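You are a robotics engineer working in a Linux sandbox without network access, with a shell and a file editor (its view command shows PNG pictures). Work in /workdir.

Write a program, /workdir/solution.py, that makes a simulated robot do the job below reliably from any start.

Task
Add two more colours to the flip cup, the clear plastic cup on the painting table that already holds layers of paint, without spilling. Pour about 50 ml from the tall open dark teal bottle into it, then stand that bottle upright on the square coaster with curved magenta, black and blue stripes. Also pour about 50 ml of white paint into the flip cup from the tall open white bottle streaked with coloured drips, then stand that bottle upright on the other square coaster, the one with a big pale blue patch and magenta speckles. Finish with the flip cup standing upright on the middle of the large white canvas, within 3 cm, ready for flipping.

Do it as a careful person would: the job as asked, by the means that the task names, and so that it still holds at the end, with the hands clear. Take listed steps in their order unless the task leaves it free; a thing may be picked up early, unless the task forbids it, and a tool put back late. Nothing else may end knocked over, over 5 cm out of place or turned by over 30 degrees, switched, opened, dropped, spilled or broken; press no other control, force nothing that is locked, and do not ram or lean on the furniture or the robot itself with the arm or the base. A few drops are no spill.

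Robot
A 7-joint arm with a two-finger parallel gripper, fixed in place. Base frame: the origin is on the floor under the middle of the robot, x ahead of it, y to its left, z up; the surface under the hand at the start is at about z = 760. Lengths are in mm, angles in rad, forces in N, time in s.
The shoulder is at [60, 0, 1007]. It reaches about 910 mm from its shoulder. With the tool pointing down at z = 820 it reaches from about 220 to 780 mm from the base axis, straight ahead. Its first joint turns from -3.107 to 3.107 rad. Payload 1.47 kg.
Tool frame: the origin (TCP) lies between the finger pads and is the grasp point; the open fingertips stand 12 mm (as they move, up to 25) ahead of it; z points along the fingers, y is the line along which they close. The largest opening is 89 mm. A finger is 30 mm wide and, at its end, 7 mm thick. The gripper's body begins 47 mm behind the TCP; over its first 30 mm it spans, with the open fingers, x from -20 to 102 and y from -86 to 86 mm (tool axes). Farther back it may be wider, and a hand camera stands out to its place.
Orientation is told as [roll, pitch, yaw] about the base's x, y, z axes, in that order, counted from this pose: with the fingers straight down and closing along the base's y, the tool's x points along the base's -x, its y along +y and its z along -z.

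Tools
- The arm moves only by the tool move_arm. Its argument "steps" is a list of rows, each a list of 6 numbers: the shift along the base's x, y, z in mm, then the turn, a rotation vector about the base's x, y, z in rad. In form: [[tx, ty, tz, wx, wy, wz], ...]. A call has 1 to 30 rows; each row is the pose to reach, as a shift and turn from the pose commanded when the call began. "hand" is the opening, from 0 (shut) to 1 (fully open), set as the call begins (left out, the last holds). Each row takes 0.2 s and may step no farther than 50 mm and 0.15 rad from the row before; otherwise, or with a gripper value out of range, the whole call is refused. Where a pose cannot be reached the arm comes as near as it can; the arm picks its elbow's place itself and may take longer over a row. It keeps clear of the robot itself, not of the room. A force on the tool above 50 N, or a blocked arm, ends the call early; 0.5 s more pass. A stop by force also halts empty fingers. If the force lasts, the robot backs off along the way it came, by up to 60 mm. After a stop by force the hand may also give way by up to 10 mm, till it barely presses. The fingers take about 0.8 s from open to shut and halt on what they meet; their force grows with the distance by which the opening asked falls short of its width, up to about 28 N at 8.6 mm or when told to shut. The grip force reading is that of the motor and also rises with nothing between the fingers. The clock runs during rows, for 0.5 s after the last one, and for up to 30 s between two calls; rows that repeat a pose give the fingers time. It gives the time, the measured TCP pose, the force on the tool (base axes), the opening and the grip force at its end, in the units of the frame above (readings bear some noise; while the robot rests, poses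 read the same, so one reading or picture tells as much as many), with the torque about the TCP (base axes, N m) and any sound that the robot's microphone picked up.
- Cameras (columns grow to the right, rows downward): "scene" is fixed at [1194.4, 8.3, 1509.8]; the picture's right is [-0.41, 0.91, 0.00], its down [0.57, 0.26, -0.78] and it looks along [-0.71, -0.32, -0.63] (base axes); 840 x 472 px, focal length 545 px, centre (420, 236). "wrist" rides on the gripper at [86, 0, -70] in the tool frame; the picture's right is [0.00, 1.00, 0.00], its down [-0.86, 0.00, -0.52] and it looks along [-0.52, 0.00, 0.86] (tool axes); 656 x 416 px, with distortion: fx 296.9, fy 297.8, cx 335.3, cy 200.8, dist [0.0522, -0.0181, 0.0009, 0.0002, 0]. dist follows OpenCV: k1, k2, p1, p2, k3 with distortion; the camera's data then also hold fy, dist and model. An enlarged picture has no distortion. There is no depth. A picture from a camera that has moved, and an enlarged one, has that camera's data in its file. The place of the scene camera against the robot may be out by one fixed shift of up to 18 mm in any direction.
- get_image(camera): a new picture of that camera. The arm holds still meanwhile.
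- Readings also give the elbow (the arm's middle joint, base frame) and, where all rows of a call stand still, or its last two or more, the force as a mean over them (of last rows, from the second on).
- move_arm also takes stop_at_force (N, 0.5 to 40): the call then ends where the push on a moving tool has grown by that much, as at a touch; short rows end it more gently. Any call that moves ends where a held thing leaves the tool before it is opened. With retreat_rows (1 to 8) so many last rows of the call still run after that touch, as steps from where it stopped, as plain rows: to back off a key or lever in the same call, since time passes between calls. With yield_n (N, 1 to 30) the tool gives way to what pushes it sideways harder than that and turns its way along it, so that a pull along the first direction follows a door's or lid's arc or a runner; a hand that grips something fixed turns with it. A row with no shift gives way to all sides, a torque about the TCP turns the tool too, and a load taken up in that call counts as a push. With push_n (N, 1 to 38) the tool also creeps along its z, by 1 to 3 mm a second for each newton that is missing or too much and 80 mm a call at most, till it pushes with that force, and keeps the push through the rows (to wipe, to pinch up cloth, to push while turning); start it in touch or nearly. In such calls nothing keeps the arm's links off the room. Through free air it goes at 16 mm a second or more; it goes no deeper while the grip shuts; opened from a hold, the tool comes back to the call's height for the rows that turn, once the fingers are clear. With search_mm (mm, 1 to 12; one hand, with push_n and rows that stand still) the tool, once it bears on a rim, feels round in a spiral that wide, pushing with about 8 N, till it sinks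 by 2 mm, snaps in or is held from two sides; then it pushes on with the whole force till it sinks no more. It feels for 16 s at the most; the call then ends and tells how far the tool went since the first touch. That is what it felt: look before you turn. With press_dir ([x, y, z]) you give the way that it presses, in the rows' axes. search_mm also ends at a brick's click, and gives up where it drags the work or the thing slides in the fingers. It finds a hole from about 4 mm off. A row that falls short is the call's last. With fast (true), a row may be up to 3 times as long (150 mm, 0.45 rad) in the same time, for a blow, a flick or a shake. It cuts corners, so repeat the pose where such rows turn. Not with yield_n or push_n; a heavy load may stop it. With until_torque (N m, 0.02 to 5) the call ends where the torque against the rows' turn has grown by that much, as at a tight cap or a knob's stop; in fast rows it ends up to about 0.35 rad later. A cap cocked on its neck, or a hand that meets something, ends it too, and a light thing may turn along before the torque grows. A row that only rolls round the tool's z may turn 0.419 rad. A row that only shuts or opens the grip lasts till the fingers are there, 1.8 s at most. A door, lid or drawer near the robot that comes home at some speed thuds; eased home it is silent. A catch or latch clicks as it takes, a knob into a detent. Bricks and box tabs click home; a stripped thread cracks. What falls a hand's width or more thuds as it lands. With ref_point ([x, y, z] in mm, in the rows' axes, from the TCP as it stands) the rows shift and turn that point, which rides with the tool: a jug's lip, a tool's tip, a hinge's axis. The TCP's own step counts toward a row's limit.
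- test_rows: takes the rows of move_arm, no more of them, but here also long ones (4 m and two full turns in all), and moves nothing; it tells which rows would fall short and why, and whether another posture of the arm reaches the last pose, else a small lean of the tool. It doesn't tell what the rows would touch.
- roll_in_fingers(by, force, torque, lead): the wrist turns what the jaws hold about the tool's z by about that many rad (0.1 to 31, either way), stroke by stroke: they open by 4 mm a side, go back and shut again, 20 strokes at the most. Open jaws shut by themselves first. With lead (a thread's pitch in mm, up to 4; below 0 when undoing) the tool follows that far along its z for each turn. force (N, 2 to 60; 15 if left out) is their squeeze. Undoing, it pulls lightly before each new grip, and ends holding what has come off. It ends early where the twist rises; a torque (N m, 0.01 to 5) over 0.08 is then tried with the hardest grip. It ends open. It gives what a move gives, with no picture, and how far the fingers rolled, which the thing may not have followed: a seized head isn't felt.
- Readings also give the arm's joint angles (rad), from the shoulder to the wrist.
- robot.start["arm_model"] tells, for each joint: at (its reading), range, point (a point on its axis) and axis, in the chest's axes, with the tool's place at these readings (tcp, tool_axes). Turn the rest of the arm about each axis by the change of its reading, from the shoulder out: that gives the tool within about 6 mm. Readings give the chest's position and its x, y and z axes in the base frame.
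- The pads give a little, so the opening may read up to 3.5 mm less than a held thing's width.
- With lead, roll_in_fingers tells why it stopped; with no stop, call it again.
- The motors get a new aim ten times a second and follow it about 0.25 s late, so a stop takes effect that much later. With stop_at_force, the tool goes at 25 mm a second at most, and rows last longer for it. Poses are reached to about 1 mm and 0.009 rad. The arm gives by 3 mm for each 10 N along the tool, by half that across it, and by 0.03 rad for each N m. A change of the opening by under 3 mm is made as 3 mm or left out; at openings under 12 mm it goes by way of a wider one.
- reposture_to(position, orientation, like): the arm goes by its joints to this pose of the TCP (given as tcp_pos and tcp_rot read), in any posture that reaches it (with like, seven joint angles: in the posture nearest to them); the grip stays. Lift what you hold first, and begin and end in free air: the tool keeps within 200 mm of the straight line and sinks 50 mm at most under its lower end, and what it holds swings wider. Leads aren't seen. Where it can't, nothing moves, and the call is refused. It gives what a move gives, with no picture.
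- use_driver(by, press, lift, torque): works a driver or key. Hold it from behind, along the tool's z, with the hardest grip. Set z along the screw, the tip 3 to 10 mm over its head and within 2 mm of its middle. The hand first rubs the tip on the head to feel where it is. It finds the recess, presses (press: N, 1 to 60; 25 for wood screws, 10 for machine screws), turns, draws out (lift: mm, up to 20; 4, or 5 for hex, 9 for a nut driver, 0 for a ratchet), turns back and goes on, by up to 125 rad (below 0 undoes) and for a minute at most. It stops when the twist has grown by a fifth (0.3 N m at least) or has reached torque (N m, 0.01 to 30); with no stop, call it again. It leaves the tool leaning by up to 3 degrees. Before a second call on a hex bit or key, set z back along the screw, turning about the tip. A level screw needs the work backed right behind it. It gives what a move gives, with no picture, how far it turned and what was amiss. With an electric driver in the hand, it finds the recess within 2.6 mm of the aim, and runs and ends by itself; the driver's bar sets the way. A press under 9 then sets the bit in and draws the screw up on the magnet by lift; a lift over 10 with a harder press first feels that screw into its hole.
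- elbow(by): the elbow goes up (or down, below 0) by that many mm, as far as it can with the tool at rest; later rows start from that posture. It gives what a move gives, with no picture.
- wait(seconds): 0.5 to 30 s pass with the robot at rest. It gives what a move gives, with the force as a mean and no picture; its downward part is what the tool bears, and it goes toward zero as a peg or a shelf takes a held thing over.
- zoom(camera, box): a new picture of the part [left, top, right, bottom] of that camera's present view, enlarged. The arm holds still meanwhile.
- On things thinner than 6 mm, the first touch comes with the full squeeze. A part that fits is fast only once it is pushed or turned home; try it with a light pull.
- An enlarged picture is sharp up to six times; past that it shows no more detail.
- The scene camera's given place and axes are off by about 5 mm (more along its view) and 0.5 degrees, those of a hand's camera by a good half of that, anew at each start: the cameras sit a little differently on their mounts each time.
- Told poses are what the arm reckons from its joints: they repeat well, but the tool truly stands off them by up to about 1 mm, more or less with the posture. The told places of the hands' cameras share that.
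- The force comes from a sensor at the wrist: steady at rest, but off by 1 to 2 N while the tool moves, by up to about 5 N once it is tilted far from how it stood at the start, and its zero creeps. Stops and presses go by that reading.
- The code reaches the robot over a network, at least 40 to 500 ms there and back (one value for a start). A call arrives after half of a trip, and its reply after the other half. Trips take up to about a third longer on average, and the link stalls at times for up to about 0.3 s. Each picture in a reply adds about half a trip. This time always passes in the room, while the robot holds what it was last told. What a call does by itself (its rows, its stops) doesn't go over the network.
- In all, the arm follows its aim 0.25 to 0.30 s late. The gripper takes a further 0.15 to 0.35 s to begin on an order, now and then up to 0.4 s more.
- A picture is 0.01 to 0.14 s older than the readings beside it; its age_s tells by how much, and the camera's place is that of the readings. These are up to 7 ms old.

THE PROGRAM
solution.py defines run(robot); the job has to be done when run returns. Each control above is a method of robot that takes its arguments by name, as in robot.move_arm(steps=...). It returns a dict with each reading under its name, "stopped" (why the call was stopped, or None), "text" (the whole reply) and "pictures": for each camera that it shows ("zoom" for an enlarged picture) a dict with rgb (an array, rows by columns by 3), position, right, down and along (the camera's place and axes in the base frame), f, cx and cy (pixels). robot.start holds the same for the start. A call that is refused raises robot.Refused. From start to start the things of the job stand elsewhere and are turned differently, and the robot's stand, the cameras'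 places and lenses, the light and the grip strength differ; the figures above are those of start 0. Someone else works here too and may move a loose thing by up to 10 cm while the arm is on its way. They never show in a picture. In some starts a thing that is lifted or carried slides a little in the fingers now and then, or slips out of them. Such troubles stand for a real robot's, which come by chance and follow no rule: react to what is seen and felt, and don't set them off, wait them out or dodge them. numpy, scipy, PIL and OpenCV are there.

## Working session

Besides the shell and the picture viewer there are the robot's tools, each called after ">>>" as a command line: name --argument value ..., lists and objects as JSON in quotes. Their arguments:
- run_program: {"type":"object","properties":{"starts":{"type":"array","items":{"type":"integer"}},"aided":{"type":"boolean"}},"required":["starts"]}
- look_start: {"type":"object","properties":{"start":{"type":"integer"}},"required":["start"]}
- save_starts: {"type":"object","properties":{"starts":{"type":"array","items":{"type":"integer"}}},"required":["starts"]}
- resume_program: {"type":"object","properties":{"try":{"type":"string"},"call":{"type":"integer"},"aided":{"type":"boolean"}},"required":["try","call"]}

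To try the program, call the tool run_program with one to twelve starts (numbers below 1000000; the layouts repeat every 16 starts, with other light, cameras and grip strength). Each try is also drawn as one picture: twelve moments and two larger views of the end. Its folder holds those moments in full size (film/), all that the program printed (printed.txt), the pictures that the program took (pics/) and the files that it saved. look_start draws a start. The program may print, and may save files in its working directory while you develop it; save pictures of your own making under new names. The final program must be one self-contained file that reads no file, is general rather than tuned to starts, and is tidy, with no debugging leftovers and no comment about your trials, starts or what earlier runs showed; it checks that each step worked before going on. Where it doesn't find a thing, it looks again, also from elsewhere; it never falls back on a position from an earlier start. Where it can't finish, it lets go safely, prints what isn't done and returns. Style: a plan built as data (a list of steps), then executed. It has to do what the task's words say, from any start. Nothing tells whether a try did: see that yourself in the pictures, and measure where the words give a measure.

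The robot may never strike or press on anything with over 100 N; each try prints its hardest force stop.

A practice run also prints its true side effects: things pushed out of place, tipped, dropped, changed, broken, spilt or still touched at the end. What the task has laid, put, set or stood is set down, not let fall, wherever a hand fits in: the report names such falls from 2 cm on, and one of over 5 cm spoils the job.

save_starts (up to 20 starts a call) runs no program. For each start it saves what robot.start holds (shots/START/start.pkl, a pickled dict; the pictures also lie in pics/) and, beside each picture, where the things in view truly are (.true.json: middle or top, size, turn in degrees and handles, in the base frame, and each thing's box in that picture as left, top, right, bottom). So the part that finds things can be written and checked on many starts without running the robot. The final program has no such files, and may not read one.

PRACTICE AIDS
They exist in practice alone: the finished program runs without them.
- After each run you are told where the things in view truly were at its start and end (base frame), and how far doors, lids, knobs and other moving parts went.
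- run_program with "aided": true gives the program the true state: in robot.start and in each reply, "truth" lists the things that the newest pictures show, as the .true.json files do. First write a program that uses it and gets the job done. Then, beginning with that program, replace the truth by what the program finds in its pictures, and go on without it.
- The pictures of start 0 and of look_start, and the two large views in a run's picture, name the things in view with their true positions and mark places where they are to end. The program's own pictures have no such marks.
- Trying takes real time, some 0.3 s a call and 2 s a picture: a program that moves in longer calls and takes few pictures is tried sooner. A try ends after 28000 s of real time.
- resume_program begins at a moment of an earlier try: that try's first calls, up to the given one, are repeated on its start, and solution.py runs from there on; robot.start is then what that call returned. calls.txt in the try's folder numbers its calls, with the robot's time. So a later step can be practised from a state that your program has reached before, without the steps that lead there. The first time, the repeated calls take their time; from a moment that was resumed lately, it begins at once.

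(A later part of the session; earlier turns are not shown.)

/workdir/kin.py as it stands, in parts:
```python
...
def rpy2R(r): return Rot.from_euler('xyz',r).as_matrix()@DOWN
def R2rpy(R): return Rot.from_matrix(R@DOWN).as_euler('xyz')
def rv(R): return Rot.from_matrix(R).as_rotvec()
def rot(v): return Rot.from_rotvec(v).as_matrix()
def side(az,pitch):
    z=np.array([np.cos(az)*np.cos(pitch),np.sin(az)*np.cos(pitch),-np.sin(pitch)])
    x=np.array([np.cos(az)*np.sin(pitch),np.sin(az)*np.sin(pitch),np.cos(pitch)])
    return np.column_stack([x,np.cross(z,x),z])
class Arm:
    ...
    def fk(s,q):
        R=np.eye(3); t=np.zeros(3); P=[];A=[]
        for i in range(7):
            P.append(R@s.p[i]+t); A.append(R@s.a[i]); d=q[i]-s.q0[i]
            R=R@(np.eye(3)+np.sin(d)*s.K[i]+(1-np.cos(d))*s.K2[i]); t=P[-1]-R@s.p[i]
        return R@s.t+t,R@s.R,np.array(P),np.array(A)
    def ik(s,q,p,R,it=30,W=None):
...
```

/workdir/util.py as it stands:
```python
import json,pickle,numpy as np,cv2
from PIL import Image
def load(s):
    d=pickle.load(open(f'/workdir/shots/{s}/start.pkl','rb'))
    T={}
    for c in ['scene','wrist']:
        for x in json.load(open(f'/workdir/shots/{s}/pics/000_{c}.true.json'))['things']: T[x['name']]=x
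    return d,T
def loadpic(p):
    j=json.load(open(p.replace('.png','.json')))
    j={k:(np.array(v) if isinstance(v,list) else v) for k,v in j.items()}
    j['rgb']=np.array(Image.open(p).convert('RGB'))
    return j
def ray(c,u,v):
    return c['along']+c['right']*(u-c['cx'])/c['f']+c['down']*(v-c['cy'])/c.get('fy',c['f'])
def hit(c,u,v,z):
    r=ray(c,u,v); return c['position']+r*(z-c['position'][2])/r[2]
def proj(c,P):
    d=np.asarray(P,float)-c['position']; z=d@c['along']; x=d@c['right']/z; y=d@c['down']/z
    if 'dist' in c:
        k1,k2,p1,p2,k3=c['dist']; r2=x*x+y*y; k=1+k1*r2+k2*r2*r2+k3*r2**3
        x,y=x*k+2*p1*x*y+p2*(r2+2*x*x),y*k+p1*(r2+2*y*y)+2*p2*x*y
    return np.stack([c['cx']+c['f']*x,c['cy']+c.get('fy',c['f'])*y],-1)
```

```bash
cd /workdir; head -50 runs/003_start14/printed.txt | cut -c1-300
```

```text
wait 10.7 None [198.0, 389.7, 1159.2] [-0.002, 0.0, -0.002] [1.216, -0.171, 0.012, 1.672, 0.002, 1.642, -1.911] [0.1, 0.1, 0.0] [0.01, 0.04, 0.0]
wait 21.5 None [198.0, 389.7, 1159.2] [-0.002, 0.0, -0.002] [1.216, -0.171, 0.012, 1.672, 0.002, 1.642, -1.911] [0.0, -0.1, 0.0] [0.04, 0.03, 0.01]
wait 32.3 None [198.0, 389.7, 1159.2] [-0.002, 0.0, -0.002] [1.216, -0.171, 0.012, 1.672, 0.002, 1.642, -1.911] [0.3, 0.0, 0.1] [0.1, 0.01, 0.03]
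wait 43.1 None [198.0, 389.7, 1159.2] [-0.002, 0.0, -0.002] [1.216, -0.171, 0.012, 1.672, 0.002, 1.642, -1.911] [0.1, 0.0, 0.0] [0.12, -0.01, 0.01]
wait 53.9 None [198.0, 389.7, 1159.2] [-0.002, 0.0, -0.002] [1.216, -0.171, 0.012, 1.672, 0.002, 1.642, -1.911] [0.1, -0.1, -0.1] [0.13, -0.04, -0.03]
wait 64.7 None [198.0, 389.7, 1159.2] [-0.002, 0.0, -0.002] [1.216, -0.171, 0.012, 1.672, 0.002, 1.642, -1.911] [0.0, 0.0, 0.0] [0.13, -0.04, -0.03]
wait 75.5 None [198.0, 389.7, 1159.2] [-0.002, 0.0, -0.002] [1.216, -0.171, 0.012, 1.672, 0.002, 1.642, -1.911] [0.3, -0.2, -0.1] [0.11, -0.06, -0.01]
wait 86.3 None [198.0, 389.7, 1159.2] [-0.002, 0.0, -0.002] [1.216, -0.171, 0.012, 1.672, 0.002, 1.642, -1.911] [0.0, 0.0, 0.2] [0.08, -0.1, 0.0]
[ 329.52850431  419.7370881  1415.07212078]
rep 89.5 None [329.4, 420.1, 1414.9] [-0.004, 0.941, -2.145] [0.932, -0.3, 0.049, 1.501, 0.031, 1.0, -0.017] [0.3, -0.1, 0.0] None
clock: 89.5
tcp_pos: [329.4, 420.1, 1414.9]
tcp_rot: [-0.004, 0.941, -2.145]
wrist_force: [0.3, -0.1, 0.0]
moment: [0.01, 0.01, 0.02]
gripper_width: 88.9
grasp_force: 0.1
joint angles: [0.932, -0.3, 0.049, 1.501, 0.031, 1.0, -0.017]
elbow: [36.0, -28.2, 1302.0]
chest position: [-0.1, -0.1, 1007.0]
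chest axes: [[1.0, 0.0, 0.0], [0.0, 1.0, 0.0], [0.0, 0.0, 1.0]]
[ 314.65118499  544.41356498 1269.74103153]
rep 91.9 None [314.6, 543.4, 1270.5] [-0.724, 0.377, -2.722] [1.41, -0.007, -0.407, 1.506, 0.497, 0.995, 0.304] [0.2, -0.1, -0.1] None
[ 1.7  0.  -0.7  1.5  0.5  1.   0.3]
rep 93.9 None [314.7, 544.6, 1269.9] [-0.724, 0.377, -2.721] [1.408, -0.002, -0.407, 1.503, 0.499, 0.995, 0.304] [0.1, -0.1, -0.3] None
  pred [ 1.866  0.331 -0.657  1.652  2.631  0.053 -2.43 ] True
mv 97.4 None [300.3, 650.1, 1100.4] [0.014, 1.269, -1.93] [0.822, 0.318, 0.553, 2.005, 0.447, -0.469, -0.52] [0.5, -0.3, 0.1] None
  pred [ 1.507  1.132  0.338  0.432  1.573 -1.381 -1.667] False
mv 100.2 None [299.8, 650.0, 1099.9] [-0.01, 1.269, -2.734] [1.518, 1.073, 0.248, 0.496, 1.677, -1.237, -1.689] [0.1, -0.3, 0.6] None
  pred [ 1.581  1.223  0.     0.496  1.572 -1.581 -1.423] False
mv 102.1 None [300.1, 609.0, 1100.1] [0.536, 1.497, -2.427] [1.576, 1.18, 0.087, 0.51, 1.539, -1.435, -1.499] [0.3, 0.0, 0.3] None
wait 113.6 None [300.3, 608.8, 1100.0] [0.534, 1.497, -2.429] [1.576, 1.18, 0.087, 0.51, 1.539, -1.435, -1.499] [0.2, 0.2, 0.4] [0.27, 0.07, 0.31]
wait 124.4 None [300.3, 608.8, 1100.0] [0.534, 1.497, -2.429] [1.576, 1.18, 0.087, 0.51, 1.539, -1.435, -1.499] [0.1, 0.0, 0.4] [0.29, 0.08, 0.32]
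wait 135.2 None [300.3, 608.8, 1100.0] [0.534, 1.497, -2.429] [1.576, 1.18, 0.087, 0.51, 1.539, -1.435, -1.499] [0.2, 0.0, 0.2] [0.26, 0.11, 0.33]
wait 146.0 None [300.3, 608.8, 1100.0] [0.534, 1.497, -2.429] [1.576, 1.18, 0.087, 0.51, 1.539, -1.435, -1.499] [0.2, 0.1, 0.1] [0.21, 0.07, 0.34]
  pred [ 1.581e+00  1.216e+00  1.000e-03  5.100e-01  1.572e+00 -1.581e+00
  1.550e-01] False
mv 149.2 stopped in row 12: the arm was blocked (upper arm on something outside); the commanded pose is now the measured one [300.3, 607.1, 1103.8] [-1.716, 0.585, 1.635] [1.59, 1.25, -0.014, 0.52, 1.438, -1.466, -0.375] [0.1, 0.0, 0.2] None
wait 161.0 None [300.8, 607.1, 1104.9] [-1.718, 0.585, 1.635] [1.59, 1.251, -0.014, 0.513, 1.438, -1.464, -0.38] [0.4, 0.0, 0.0] [0.21, -0.01, 0.12]
wait 171.8 None [300.9, 607.1, 1104.9] [-1.718, 0.585, 1.635] [1.59, 1.251, -0.014, 0.513, 1.438, -1.464, -0.38] [0.2, 0.2, 0.1] [0.23, 0.0, 0.11]
wait 182.6 None [300.9, 607.1, 1104.9] [-1.718, 0.585, 1.635] [1.59, 1.251, -0.014, 0.513, 1.438, -1.464, -0.38] [0.2, 0.0, 0.2] [0.25, -0.02, 0.12]
wait 193.4 None [300.9, 607.1, 1104.9] [-1.718, 0.585, 1.635] [1.59, 1.251, -0.014, 0.513, 1.438, -1.464, -0.38] [0.4, -0.1, 0.1] [0.26, -0.05, 0.15]
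  pred [ 1.581e+00  1.211e+00  1.000e-03  5.200e-01  1.571e+00 -1.581e+00
 -1.410e+00] False
mv 196.9 None [301.2, 604.3, 1103.2] [1.14, 1.37, -1.827] [1.578, 1.223, 0.087, 0.387, 1.567, -1.44, -1.726] [0.3, -0.2, 0.2] None
wait 208.2 None [301.1, 604.3, 1103.2] [1.14, 1.37, -1.827] [1.578, 1.223, 0.087, 0.387, 1.567, -1.442, -1.726] [0.4, -0.2, 0.1] [0.31, -0.14, 0.25]
wait 219.0 None [301.3, 604.7, 1102.7] [1.138, 1.368, -1.827] [1.578, 1.222, 0.089, 0.391, 1.567, -1.44, -1.724] [0.3, -0.2, 0.1] [0.29, -0.09, 0.31]
wait 229.8 None [301.3, 604.7, 1102.7] [1.138, 1.368, -1.827] [1.578, 1.222, 0.089, 0.391, 1.567, -1.44, -1.724] [0.3, -0.2, 0.4] [0.26, -0.07, 0.3]
wait 240.6 None [301.3, 604.7, 1102.7] [1.138, 1.368, -1.827] [1.578, 1.222, 0.089, 0.391, 1.567, -1.44, -1.724] [0.3, 0.0, 0.2] [0.26, -0.08, 0.31]
  pred [ 1.435  1.224  0.373  0.387  1.63  -1.658 -1.276] False
```

View /workdir/runs/003_start14/film.png

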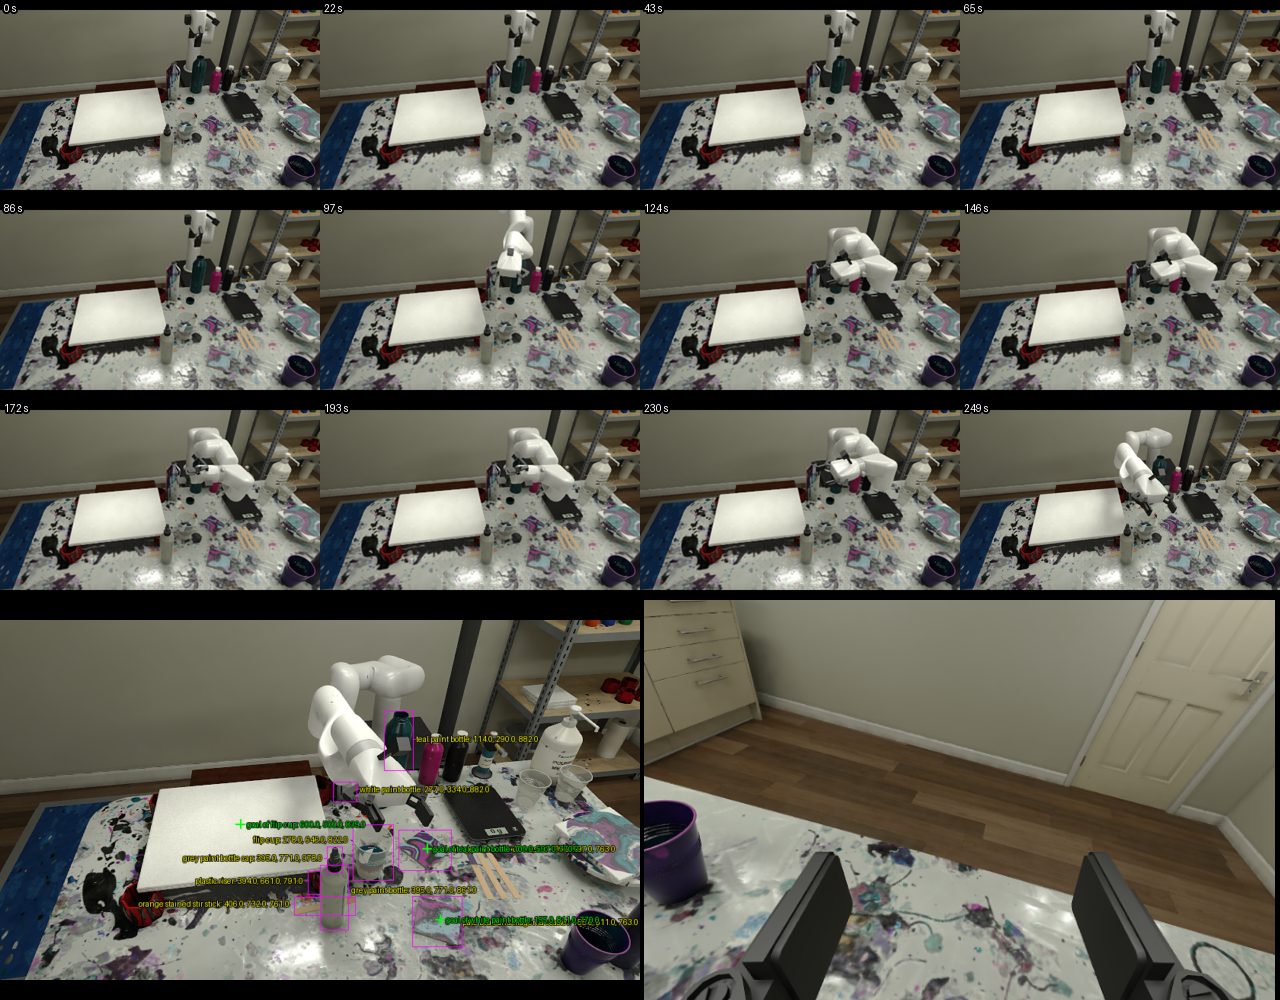

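```bash
cd /workdir; cat kin.py > solution.py; cat >> solution.py <<'E'
import pickle
def run(robot):
    s=robot.start; A=Arm(s); log=[]
    c=s['pictures']['scene']; print(c['position'])
    def show(n,r):
        print(n,r['clock'],r['stopped'],r['joint angles'])
    def zoom(p,w):
        d=p-c['position']; u=c['cx']+c['f']*(d@c['right'])/(d@c['along']); v=c['cy']+c['f']*(d@c['down'])/(d@c['along'])
        u=np.clip(u,w,840-w); v=np.clip(v,w*.56,472-w*.56)
        return robot.zoom(camera='scene',box=[u-w,v-w*.56,u+w,v+w*.56])['pictures']['zoom']
    def goq(q):
        t,R,_,_=A.fk(q); r=robot.reposture_to(position=t.tolist(),orientation=R2rpy(R).tolist(),like=list(map(float,q))); print(np.round(q,3)); show('rep',r); return robot.wait(seconds=0.5)
    p=np.array([330,720,1120.])
    v=p-c['position']; v/=np.linalg.norm(v)
    z=np.cross([0,0,1],v); z/=np.linalg.norm(z)
    if z[0]<0: z=-z
    y=v; x=np.cross(y,z)
    if x[2]<0: x=-x; y=-y
    R=np.column_stack([x,y,z])
    q,ok=A.ik([1.4,0.4,0,1.4,0.8,0.8,-0.5],p,R,100); print(ok)
    r=goq(q); log.append((r,zoom(p-110*z,150))); log.append((r,robot.get_image(camera='scene')['pictures']['scene']))
    q=np.array(r['joint angles']); q[6]+=-np.sign(q[6])*np.pi/2
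    r=goq(q); log.append((r,zoom(p-110*z,150)))
    r=robot.move_arm(steps=[[0]*6]*6,hand=0.87); log.append((r,zoom(p-50*z,90)))
    for q in [[1.57,0.5,0,1.3,0,0.5,0],[1.0,0.5,0.0,1.3,0,0.5,0],[1.9,0.6,-0.5,1.2,1.0,1.0,0]]:
        r=goq(np.array(q)); log.append((r,robot.get_image(camera='scene')['pictures']['scene']))
    pickle.dump((s['arm_model'],log),open('log.pkl','wb'))
E
```

```text
(no output)
```

>>> run_program --starts '[13,11]'

```text
start 13: the program ran to its end; ended at 22 s after 18 calls; force stops 0; side effects: none; picture: runs/004_start13/film.png
truly, at the start (base frame, mm): teal paint bottle middle [134.0, 296.0, 882.0], turned -23.0 degrees; flip cup middle [256.0, 638.0, 822.0], turned -60.0 degrees; magenta and black coaster middle [117.0, 557.0, 763.0], turned 15.0 degrees; white paint bottle middle [282.0, 329.0, 882.0], turned 180.0 degrees; pale blue and magenta coaster middle [94.0, 726.0, 763.0], turned -138.0 degrees; large canvas face top [600.0, 500.0, 839.0], turned 180.0 degrees; plastic riser middle [368.0, 342.0, 791.0], turned 180.0 degrees
truly, at the end (base frame, mm): teal paint bottle middle [134.0, 296.0, 882.0], turned -23.0 degrees; flip cup middle [256.0, 638.0, 822.0], turned -60.0 degrees; magenta and black coaster middle [117.0, 557.0, 763.0], turned 15.0 degrees; white paint bottle middle [282.0, 329.0, 882.0], turned 180.0 degrees; pale blue and magenta coaster middle [94.0, 726.0, 763.0], turned -138.0 degrees; large canvas face top [600.0, 500.0, 839.0], turned 180.0 degrees; purple paint bottle cap middle [-200.0, 950.0, 1000.0], turned 180.0 degrees; clean stir stick middle [-30.0, 704.0, 761.0], turned -91.0 degrees; clean stir stick middle [-60.0, 708.0, 761.0], turned -88.0 degrees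; purple coated stir stick middle [0.0, 700.0, 761.0], turned -94.0 degrees; paint stained cup middle [-100.0, 950.0, 822.0], turned 180.0 degrees; purple paint bottle middle [-200.0, 950.0, 872.0], turned 180.0 degrees; kitchen scale tare button middle [-160.0, 576.0, 779.0], slid to -0.0 (shut 0.0, open 2.0); kitchen scale middle [-105.0, 490.0, 769.0], turned 180.0 degrees; freshly poured canvas middle [-350.0, 695.0, 823.0], turned -168.0 degrees; silicone oil bottle cap middle [-300.0, 950.0, 841.0], turned 180.0 degrees
truly, parts that move: kitchen scale tare button slides from 0 (shut) to 2 (open) mm: -0 at the start, -0 to -0 on the way, -0 at the end; turntable platter turns from 0 (shut) to 360 (open) degrees: 0 at the start, 0 to 0 on the way, 0 at the end
[-133.6 1205.6 1904.9]
True
[ 2.023  1.256 -1.448  1.014  3.054 -0.263 -0.96 ]
rep 4.4 None [2.035, 1.236, -1.318, 1.07, 2.548, -0.262, -0.524]
[ 2.035  1.234 -1.318  1.07   2.548 -0.26   1.046]
rep 8.2 None [2.033, 1.232, -1.333, 1.056, 2.635, -0.262, 0.958]
[1.57 0.5  0.   1.3  0.   0.5  0.  ]
rep 15.6 None [1.553, 0.497, 0.023, 1.307, -0.028, 0.494, 0.019]
[1.  0.5 0.  1.3 0.  0.5 0. ]
rep 18.1 None [0.997, 0.499, 0.002, 1.302, 0.014, 0.497, -0.017]
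[ 1.9  0.6 -0.5  1.2  1.   1.   0. ]
rep 21.3 None [1.899, 0.595, -0.494, 1.206, 0.995, 0.993, -0.003]

start 11: the program ran to its end; ended at 25 s after 18 calls; force stops 0; side effects: none; picture: runs/004_start11/film.png
truly, at the start (base frame, mm): teal paint bottle middle [159.0, 303.0, 882.0], turned -131.0 degrees; flip cup middle [188.0, 675.0, 822.0], turned 45.0 degrees; magenta and black coaster middle [97.0, 511.0, 763.0], turned -55.0 degrees; white paint bottle middle [282.0, 329.0, 882.0], turned 180.0 degrees; pale blue and magenta coaster middle [119.0, 846.0, 763.0], turned -49.0 degrees; large canvas face top [600.0, 500.0, 839.0], turned 180.0 degrees; magenta paint bottle cap middle [0.0, 310.0, 925.0], turned 180.0 degrees; black paint bottle cap middle [-85.0, 305.0, 925.0], turned 180.0 degrees; magenta paint bottle middle [0.0, 310.0, 845.0], turned 180.0 degrees; black paint bottle middle [-85.0, 305.0, 845.0], turned 180.0 degrees; teal paint bottle cap middle [181.0, 396.0, 770.0], turned 180.0 degrees; torch gas knob middle [-200.0, 291.0, 909.0], turned to 0.0 degrees (shut 0.0, open 120.0); white paint bottle cap middle [261.0, 425.0, 778.0], turned 135.0 degrees
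truly, at the end (base frame, mm): teal paint bottle middle [159.0, 303.0, 882.0], turned -131.0 degrees; flip cup middle [188.0, 675.0, 822.0], turned 45.0 degrees; magenta and black coaster middle [97.0, 511.0, 763.0], turned -55.0 degrees; white paint bottle middle [282.0, 329.0, 882.0], turned 180.0 degrees; pale blue and magenta coaster middle [119.0, 846.0, 763.0], turned -49.0 degrees; large canvas face top [600.0, 500.0, 839.0], turned 180.0 degrees; purple paint bottle cap middle [-200.0, 950.0, 1000.0], turned 180.0 degrees; clean stir stick middle [-30.0, 704.0, 761.0], turned -91.0 degrees; clean stir stick middle [-60.0, 708.0, 761.0], turned -88.0 degrees; purple coated stir stick middle [0.0, 700.0, 761.0], turned -94.0 degrees; paint stained cup middle [-100.0, 950.0, 822.0], turned 180.0 degrees; purple paint bottle middle [-200.0, 950.0, 872.0], turned 180.0 degrees; kitchen scale middle [-105.0, 490.0, 769.0], turned 180.0 degrees; freshly poured canvas middle [-350.0, 695.0, 823.0], turned -168.0 degrees; silicone oil bottle cap middle [-300.0, 950.0, 841.0], turned 180.0 degrees; turntable platter middle [-350.0, 695.0, 808.0], turned to 0.0 degrees (shut 0.0, open 360.0)
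truly, parts that move: torch gas knob turns from 0 (shut) to 120 (open) degrees: 0 at the start, 0 to 0 on the way, 0 at the end; turntable platter turns from 0 (shut) to 360 (open) degrees: 0 at the start, 0 to 0 on the way, 0 at the end
[1070.8  539.1 1725.3]
True
[ 0.436  1.061  1.336  1.667  0.183 -0.686 -1.838]
rep 4.0 None [2.103, 0.855, -1.255, 1.593, 2.745, 0.649, -2.66]
[ 2.107  0.853 -1.257  1.597  2.747  0.649 -1.091]
rep 8.2 None [2.093, 0.824, -1.225, 1.597, 2.747, 0.641, -1.122]
[1.57 0.5  0.   1.3  0.   0.5  0.  ]
rep 16.1 None [1.562, 0.497, 0.01, 1.307, -0.01, 0.494, 0.009]
[1.  0.5 0.  1.3 0.  0.5 0. ]
rep 18.9 None [0.995, 0.499, 0.005, 1.302, 0.005, 0.499, -0.01]
[ 1.9  0.6 -0.5  1.2  1.   1.   0. ]
rep 23.2 None [1.904, 0.597, -0.503, 1.206, 0.997, 0.995, 0.002]
```

```bash
cd /workdir; cat > ov.py <<'E'
from util import *; from kin import *
import sys
am,log=pickle.load(open('runs/004_start13/log.pkl','rb'))
A=Arm({'arm_model':am,'chest position':[0,0,1007]})
ims=[]
for k in [0,2,3]:
    r,c=log[k]; im=c['rgb'].copy(); t=np.array(r['tcp_pos']); R=rpy2R(r['tcp_rot'])
    ax=0 if k==0 else 1
    for z in range(-260,41,20):
        for x in range(-120,121,20):
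            p=np.zeros(3); p[2]=z; p[ax]=x
            u=proj(c,t+R@p); cv2.circle(im,tuple(u.round().astype(int)),2 if (x==0 or z%100==0) else 1,(255,0,0) if x and z else (0,255,0),-1)
    ims.append(im)
ims.append(log[1][1]['rgb'])
Image.fromarray(np.vstack([np.hstack(ims[:2]),np.hstack(ims[2:])])).save('pics/a.png')
E
python3 ov.py
```

```text
(no output)
```

View /workdir/pics/a.png

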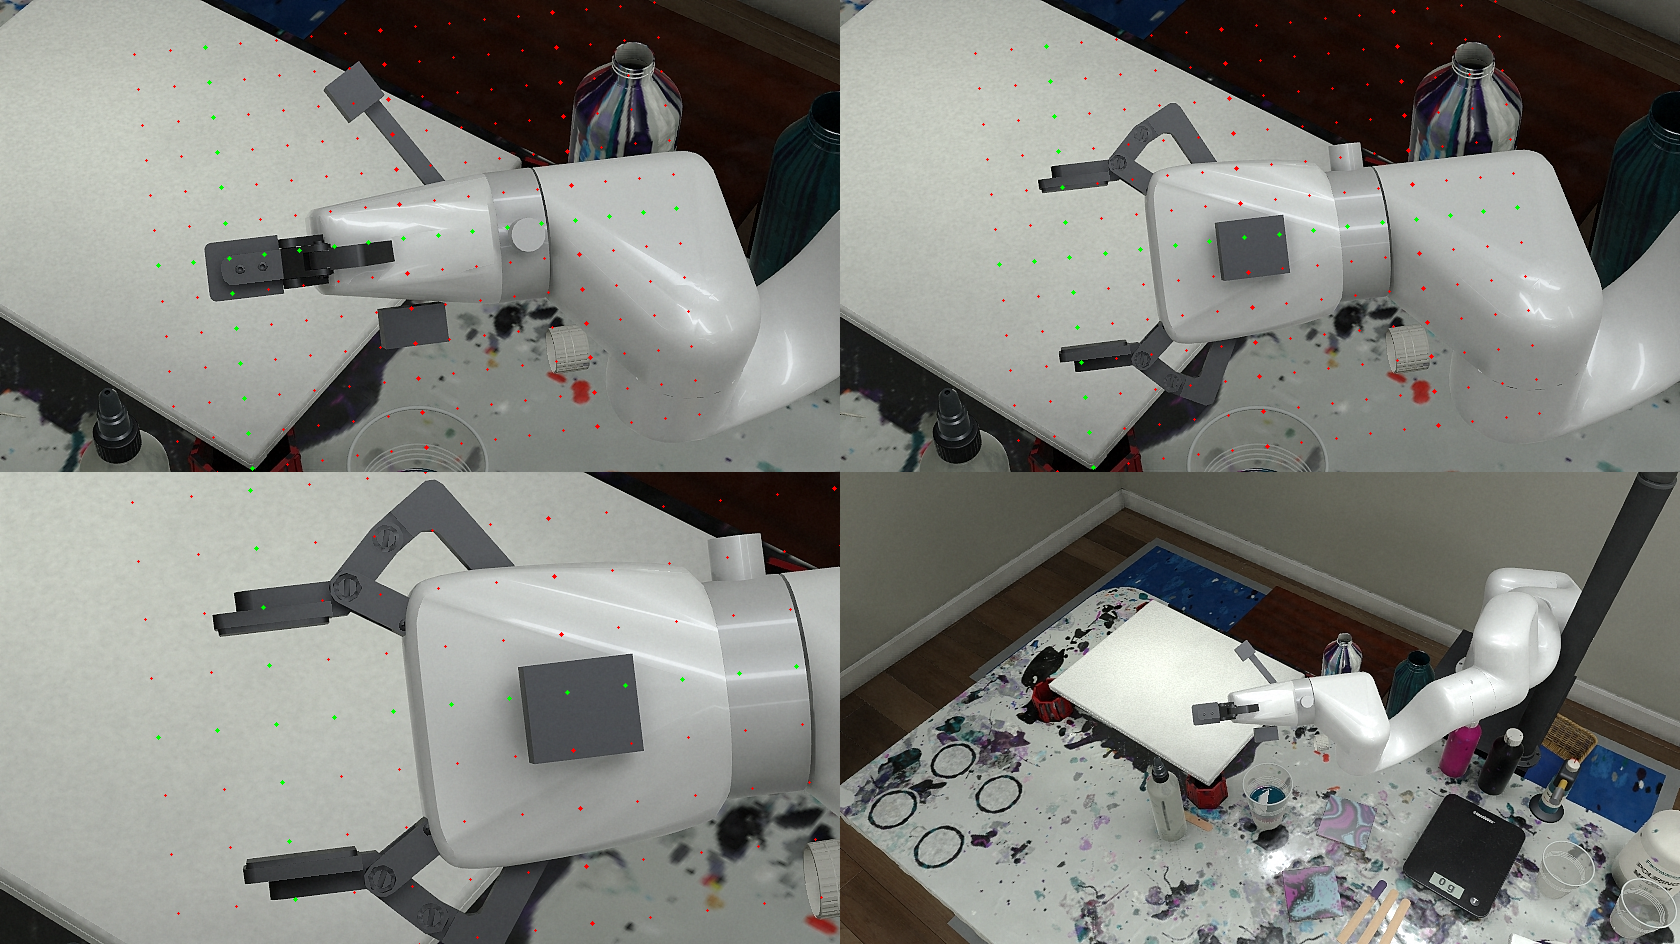

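```bash
cd /workdir; cat kin.py > solution.py; cat >> solution.py <<'E'
import pickle
def run(robot):
    s=robot.start; A=Arm(s); log=[]
    rng=np.random.default_rng(int(s['tcp_pos'][0]))
    def goq(q):
        t,R,_,_=A.fk(q); r=robot.reposture_to(position=t.tolist(),orientation=R2rpy(R).tolist(),like=list(map(float,q))); return robot.wait(seconds=0.5)
    r=goq(np.array([1.2,-0.2,0,1.7,0,1.5,-0.6]))
    r=goq(np.array([1.2,-0.2,0,1.7,0,1.2,0]))
    t=np.array(r['tcp_pos']); R=rpy2R(r['tcp_rot']); q=np.array(r['joint angles'])
    k=0;tries=0
    while k<14 and tries<3000:
        tries+=1
        rr=rng.uniform(300,700); a=rng.uniform(0.6,1.6); az=np.arctan2(R[1,2],R[0,2])+rng.uniform(-1.3,1.3)
        p1=np.array([60+rr*np.cos(a),rr*np.sin(a),rng.uniform(1130,1250)]); R1=side(az,0.5)
        dp=p1-t; w=rv(R1@R.T); n=int(max(np.linalg.norm(dp)/150,np.linalg.norm(w)/0.4))+1
        qq=q; good=True
        for i in range(1,5*n+1):
            qq,ok=A.ik(qq,t+dp*i/n/5,rot(w*i/n/5)@R); P=A.fk(qq)[2]
            good&=ok and P[3,2]>1180 and P[4,2]>1150 and P[3,0]>40
            if not good: break
        if not good: continue
        k+=1
        for j in range(n):
            r=robot.move_arm(steps=[np.r_[dp*i/n/5,w*i/n/5].tolist() for i in range(1,6)])
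            r2=robot.move_arm(steps=[[0]*6])
            t1=t+dp/n; R1=rot(w/n)@R; q1=np.array(r2['joint angles'])
            log.append((q,t,R,t1,R1,q1,r['joint angles'],r2['tcp_pos'],r2['tcp_rot'],r['stopped'])); t,R,q=t1,R1,q1
    r=robot.move_arm(steps=[[0]*6]*30); print(q,r['joint angles'])
    r=robot.elbow(by=-30); print(r['joint angles'],r['elbow'],r['clock'])
    r=robot.move_arm(steps=[[0]*6]*30); print(r['joint angles'],r['elbow'])
    pickle.dump((s['arm_model'],log),open('log.pkl','wb'))
E
```

```text
(no output)
```

>>> run_program --starts '[6]'

```text
start 6: the program ran to its end; ended at 130 s after 89 calls; force stops 0; side effects: none; picture: runs/005_start6/film.png
truly, at the start (base frame, mm): teal paint bottle middle [96.0, 297.0, 882.0], turned -24.0 degrees; flip cup middle [214.0, 530.0, 822.0], turned 35.0 degrees; magenta and black coaster middle [60.0, 488.0, 763.0], turned -168.0 degrees; white paint bottle middle [282.0, 329.0, 882.0], turned 180.0 degrees; pale blue and magenta coaster middle [79.0, 694.0, 763.0], turned 72.0 degrees; large canvas face top [600.0, 500.0, 839.0], turned 180.0 degrees; magenta paint bottle cap middle [0.0, 310.0, 925.0], turned 180.0 degrees; black paint bottle cap middle [-85.0, 305.0, 925.0], turned 180.0 degrees; magenta paint bottle middle [0.0, 310.0, 845.0], turned 180.0 degrees; teal paint bottle cap middle [181.0, 396.0, 770.0], turned 180.0 degrees; white paint bottle cap middle [261.0, 425.0, 778.0], turned 135.0 degrees; plastic riser middle [368.0, 342.0, 791.0], turned 180.0 degrees; black paint bottle middle [-85.0, 305.0, 845.0], turned 180.0 degrees; torch gas knob middle [-200.0, 291.0, 909.0], turned to 0.0 degrees (shut 0.0, open 120.0)
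truly, at the end (base frame, mm): teal paint bottle middle [96.0, 297.0, 882.0], turned -24.0 degrees; flip cup middle [214.0, 530.0, 822.0], turned 35.0 degrees; magenta and black coaster middle [60.0, 488.0, 763.0], turned -168.0 degrees; white paint bottle middle [282.0, 329.0, 882.0], turned 180.0 degrees; pale blue and magenta coaster middle [79.0, 694.0, 763.0], turned 72.0 degrees; large canvas face top [600.0, 500.0, 839.0], turned 180.0 degrees; grey paint bottle cap middle [396.0, 771.0, 978.0], turned 180.0 degrees; white paint bottle cap middle [261.0, 425.0, 778.0], turned 135.0 degrees; plastic riser middle [368.0, 342.0, 791.0], turned 180.0 degrees; plastic riser middle [395.0, 661.0, 791.0], turned 180.0 degrees; grey paint bottle middle [396.0, 771.0, 861.0], turned 180.0 degrees; large canvas middle [600.0, 500.0, 830.0], turned 180.0 degrees; teal paint bottle cap middle [181.0, 396.0, 770.0], turned 180.0 degrees
truly, parts that move: torch gas knob turns from 0 (shut) to 120 (open) degrees: 0 at the start, 0 to 0 on the way, 0 at the end
[-2.023  0.234  3.019  2.265 -0.611  0.04   0.588] [-2.023, 0.234, 3.019, 2.265, -0.611, 0.04, 0.588]
[-0.927, 0.496, 2.098, 2.155, -1.401, 0.4, 1.107] [165.9, -66.2, 1277.1] 123.6
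[-0.929, 0.496, 2.1, 2.155, -1.398, 0.4, 1.103] [165.9, -66.2, 1277.1]
```

```bash
cd /workdir; cat > ikfit.py <<'E'
from util import *; from kin import *
import glob
np.set_printoptions(precision=2,suppress=True,linewidth=200)
am,log=pickle.load(open(sorted(glob.glob('runs/005*/log.pkl'))[0],'rb'))
A=Arm({'arm_model':am,'chest position':[0,0,1007]})
for q,t,R,t1,R1,q1,qa,tp,tr,st in log:
    qq=q; dp=t1-t; w=rv(R1@R.T)
    for i in range(1,6): qq,ok=A.ik(qq,t+dp*i/5,rot(w*i/5)@R)
    print(q1,(q1-qq),np.round(np.linalg.norm(tp-t1),1),st or '')
E
python3 ikfit.py
```

```text
[ 1.18 -0.25 -0.16  1.91  0.31  0.91 -0.52] [-0.01 -0.    0.01  0.    0.   -0.    0.  ] 0.5 
[ 1.22 -0.16 -0.4   1.94  0.77  0.89 -1.18] [-0.02 -0.    0.01  0.01  0.01 -0.01 -0.  ] 0.6 
[ 1.11  0.1  -0.56  1.78  1.19  1.24 -1.73] [-0.02 -0.01  0.03  0.    0.   -0.01  0.  ] 0.8 
[ 1.28 -0.16 -0.31  2.    1.08  0.67 -1.4 ] [-0.03 -0.    0.03  0.    0.02  0.01 -0.02] 0.8 
[ 1.25 -0.17  0.05  2.04  0.63  0.25 -0.68] [-0.01  0.    0.01 -0.    0.02  0.   -0.02] 0.4 
[ 0.87 -0.06  0.59  1.82 -0.52  0.36  0.63] [ 0.01  0.   -0.01  0.   -0.01 -0.    0.02] 0.7 
[ 0.79  0.02  0.48  1.87 -0.17  0.18  0.17] [-0.02 -0.    0.02  0.   -0.01 -0.    0.01] 0.4 
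[ 0.88  0.09  0.37  1.76 -0.86  0.34  0.94] [ 0.01 -0.   -0.01  0.   -0.   -0.01  0.01] 1.0 
[ 0.98  0.19  0.34  1.62 -1.11  0.63  1.27] [ 0.   -0.   -0.    0.   -0.01 -0.    0.01] 0.3 
[ 1.16  0.15  0.4   1.62 -1.17  1.18  1.59] [-0. -0.  0.  0. -0. -0.  0.] 0.7 
[ 1.33  0.26  0.44  1.46 -1.15  1.74  1.82] [-0.   -0.    0.    0.01 -0.   -0.    0.01] 0.5 
[ 1.53  0.43  0.36  1.19 -1.07  2.2   2.02] [ 0.04 -0.01 -0.06  0.    0.02 -0.01 -0.  ] 0.7 
[ 1.47  0.28  0.41  1.43 -1.1   1.9   1.89] [ 0.    0.01 -0.   -0.01 -0.    0.01  0.  ] 0.4 
[ 1.38  0.12  0.43  1.64 -1.12  1.53  1.76] [-0. -0.  0. -0.  0. -0.  0.] 0.6 
[ 1.3   0.    0.39  1.8  -1.12  1.12  1.6 ] [-0.    0.    0.01 -0.    0.    0.    0.01] 0.4 
[ 1.23 -0.04  0.32  1.88 -1.1   0.69  1.4 ] [-0.01  0.    0.01 -0.   -0.    0.    0.01] 0.5 
[ 1.12 -0.14  0.23  1.95 -1.05  0.69  1.35] [-0.02 -0.    0.02  0.    0.   -0.01  0.  ] 0.6 
[ 1.01 -0.14  0.14  1.92 -1.02  0.72  1.3 ] [-0.02 -0.    0.02  0.    0.   -0.    0.01] 0.6 
[ 0.89 -0.05  0.06  1.79 -1.    0.75  1.25] [-0.02 -0.    0.02  0.    0.   -0.    0.  ] 0.6 
[ 0.79  0.12 -0.02  1.55 -0.96  0.81  1.2 ] [-0.01 -0.    0.02  0.   -0.01  0.    0.01] 1.1 
[ 0.76  0.05 -0.02  1.77 -0.99  0.53  1.18] [-0.   -0.    0.    0.   -0.    0.    0.01] 0.8 
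[ 0.73  0.03 -0.04  1.92 -1.04  0.26  1.15] [-0.   -0.    0.01  0.   -0.    0.    0.01] 1.5 
[ 0.84 -0.12  0.13  1.94 -1.1   0.81  1.45] [-0.01 -0.    0.01 -0.    0.   -0.    0.01] 0.5 
[ 0.93 -0.09  0.32  1.78 -1.06  1.39  1.62] [-0.01  0.    0.01 -0.    0.    0.    0.  ] 0.9 
[ 1.06  0.1   0.47  1.47 -1.08  1.97  1.79] [-0.    0.    0.   -0.   -0.01  0.    0.  ] 0.8 
[ 1.1   0.23  0.45  1.3  -1.06  2.27  1.95] [ 0.  0. -0. -0. -0. -0.  0.] 1.0 
[ 1.11  0.33  0.39  1.15 -0.98  2.5   2.12] [ 0. -0. -0. -0. -0. -0.  0.] 0.8 
[ 1.07  0.38  0.31  1.06 -0.81  2.67  2.33] [ 0.01  0.   -0.01 -0.   -0.    0.    0.  ] 1.3 
[ 1.    0.35  0.19  1.07 -0.54  2.75  2.61] [ 0.01  0.   -0.01 -0.    0.    0.    0.  ] 0.8 
[ 1.15  0.28  0.32  1.27 -0.52  2.63  2.65] [ 0.01  0.01 -0.01 -0.01 -0.    0.01  0.  ] 0.9 
[ 1.31  0.28  0.45  1.36 -0.56  2.54  2.64] [ 0.01  0.   -0.    0.   -0.    0.   -0.  ] 0.7 
[ 1.47  0.36  0.56  1.36 -0.66  2.47  2.6 ] [ 0.01  0.   -0.01 -0.01 -0.    0.   -0.  ] 0.7 
[ 1.46  0.38  0.59  1.34 -0.97  2.3   2.25] [ 0.01  0.   -0.01 -0.    0.    0.   -0.  ] 0.7 
[ 1.39  0.36  0.59  1.39 -1.15  2.01  1.98] [ 0.01  0.   -0.01 -0.   -0.    0.    0.  ] 0.9 
[ 1.27  0.33  0.59  1.43 -1.24  1.65  1.77] [ 0.01  0.   -0.01 -0.   -0.    0.    0.01] 0.9 
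[ 1.09  0.36  0.65  1.4  -1.3   1.27  1.55] [-0.04  0.01  0.06 -0.   -0.02  0.02  0.01] 1.1 
[ 0.81  0.13  0.63  1.74 -1.19  0.67  1.39] [ 0.01  0.   -0.01 -0.   -0.   -0.    0.01] 1.3 
[ 0.62  0.06  0.57  1.93 -0.94  0.14  0.96] [ 0.01  0.   -0.   -0.   -0.03  0.01  0.03] 1.3 
[-0.18  0.25  1.44  2.04  0.25  0.02 -0.53] [-0.01  0.02  0.    0.   -0.11 -0.    0.09] 1.2 
[-1.21  0.14  2.36  2.19  0.04 -0.02 -0.15] [ 0.05  0.01 -0.05  0.   -0.01 -0.    0.01] 0.9 
[-2.02  0.23  3.02  2.27 -0.61  0.04  0.59] [-0.    0.   -0.   -0.   -0.04 -0.    0.04] 0.5 
```

```bash
cd /workdir; cat > ov.py <<'E'
from util import *; from kin import *
def balls(A,q):
    t,R,P,Ax=A.fk(q); B=[]
    S,U,E,W,F=P[1],P[2],P[3],P[4],P[6]
    K=W-Ax[4]*342.5
    def seg(a,b,r,n):
        for s in np.linspace(0,1,n): B.append((*(a+(b-a)*s),r))
    seg(S-[0,0,250],S,58,5)
    seg(S-45*Ax[1],S+45*Ax[1],58,2)
    seg(S+.3*(U-S),U,55,4)
    seg(E-45*Ax[3],E+45*Ax[3],52,2)
    seg(K+.2*(W-K),W,48,5)
    seg(W-45*Ax[5],W+45*Ax[5],45,2)
    seg(F-85*R[:,2],F,46,3)
    return np.array(B)
ims=[]
for run,ks in [('004_start13',[1,4,6]),('004_start11',[1,4,6])]:
    am,log=pickle.load(open(f'runs/{run}/log.pkl','rb'))
    A=Arm({'arm_model':am,'chest position':[0,0,1007]})
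    for k in ks:
        r,c=log[k]; im=c['rgb'].copy()
        for b in balls(A,r['joint angles']):
            u=proj(c,b[:3]); d=(b[:3]-c['position'])@c['along']
            cv2.circle(im,tuple(u.round().astype(int)),int(b[3]*c['f']/d),(255,0,0),1,cv2.LINE_AA)
        ims.append(im[:380,280:] if '13' in run else im[:380,100:660])
Image.fromarray(np.vstack([np.hstack(ims[:3]),np.hstack(ims[3:])])).save('pics/a.png')
E
python3 ov.py
```

```text
(no output)
```

View /workdir/pics/a.png

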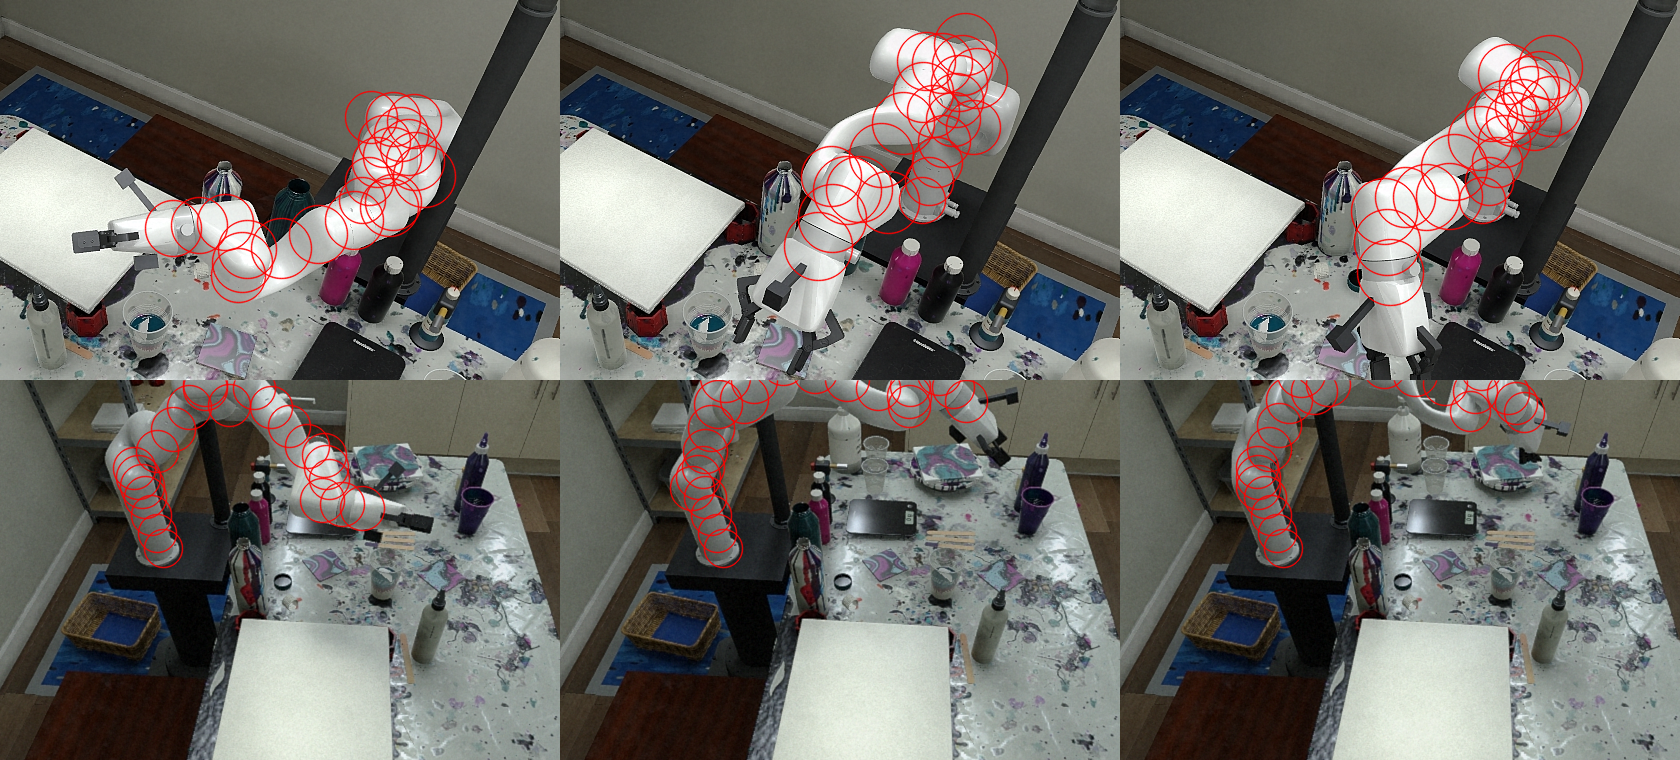

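```bash
cd /workdir; cat > ov.py <<'E'
from util import *
ims=[]
for s in [0,1,4,7,13,14]:
    d,T=load(s); c=d['pictures']['scene']; im=c['rgb'].copy()
    for z in range(740,1600,100):
        a=np.linspace(0,2*np.pi,30); P=np.stack([-90+27*np.cos(a),180+27*np.sin(a),0*a+z],1)
        cv2.polylines(im,[(proj(c,P)*16).astype(np.int32)],True,(255,255,0),1,cv2.LINE_AA,4)
    u=int(np.clip(proj(c,[-90,180,900])[0],140,700)); ims.append(im[:400,u-140:u+140])
top=np.hstack(ims)
# cup silhouette
c=loadpic('runs/002_start0/pics/001_zoom.png'); im=cv2.resize(c['rgb'][:,200:620],None,fx=2,fy=2,interpolation=cv2.INTER_CUBIC)
c['cx']-=200
ctr=hit(c,418-200,133,882.5); print(ctr)
for h,r in [(122.5,44.5),(60,35.5),(0,29)]:
    a=np.linspace(0,2*np.pi,60); P=np.stack([ctr[0]+r*np.cos(a),ctr[1]+r*np.sin(a),0*a+760+h],1)
    for u in proj(c,P): cv2.circle(im,tuple((u*2).round().astype(int)),1,(255,255,0),-1)
out=np.zeros((400+850,1680,3),np.uint8); out[:400]=top; out[400:,:840]=im[:850]
Image.fromarray(out).save('pics/a.png')
E
python3 ov.py
```

```text
[ 523.34276419 -271.81265358  882.5       ]
```

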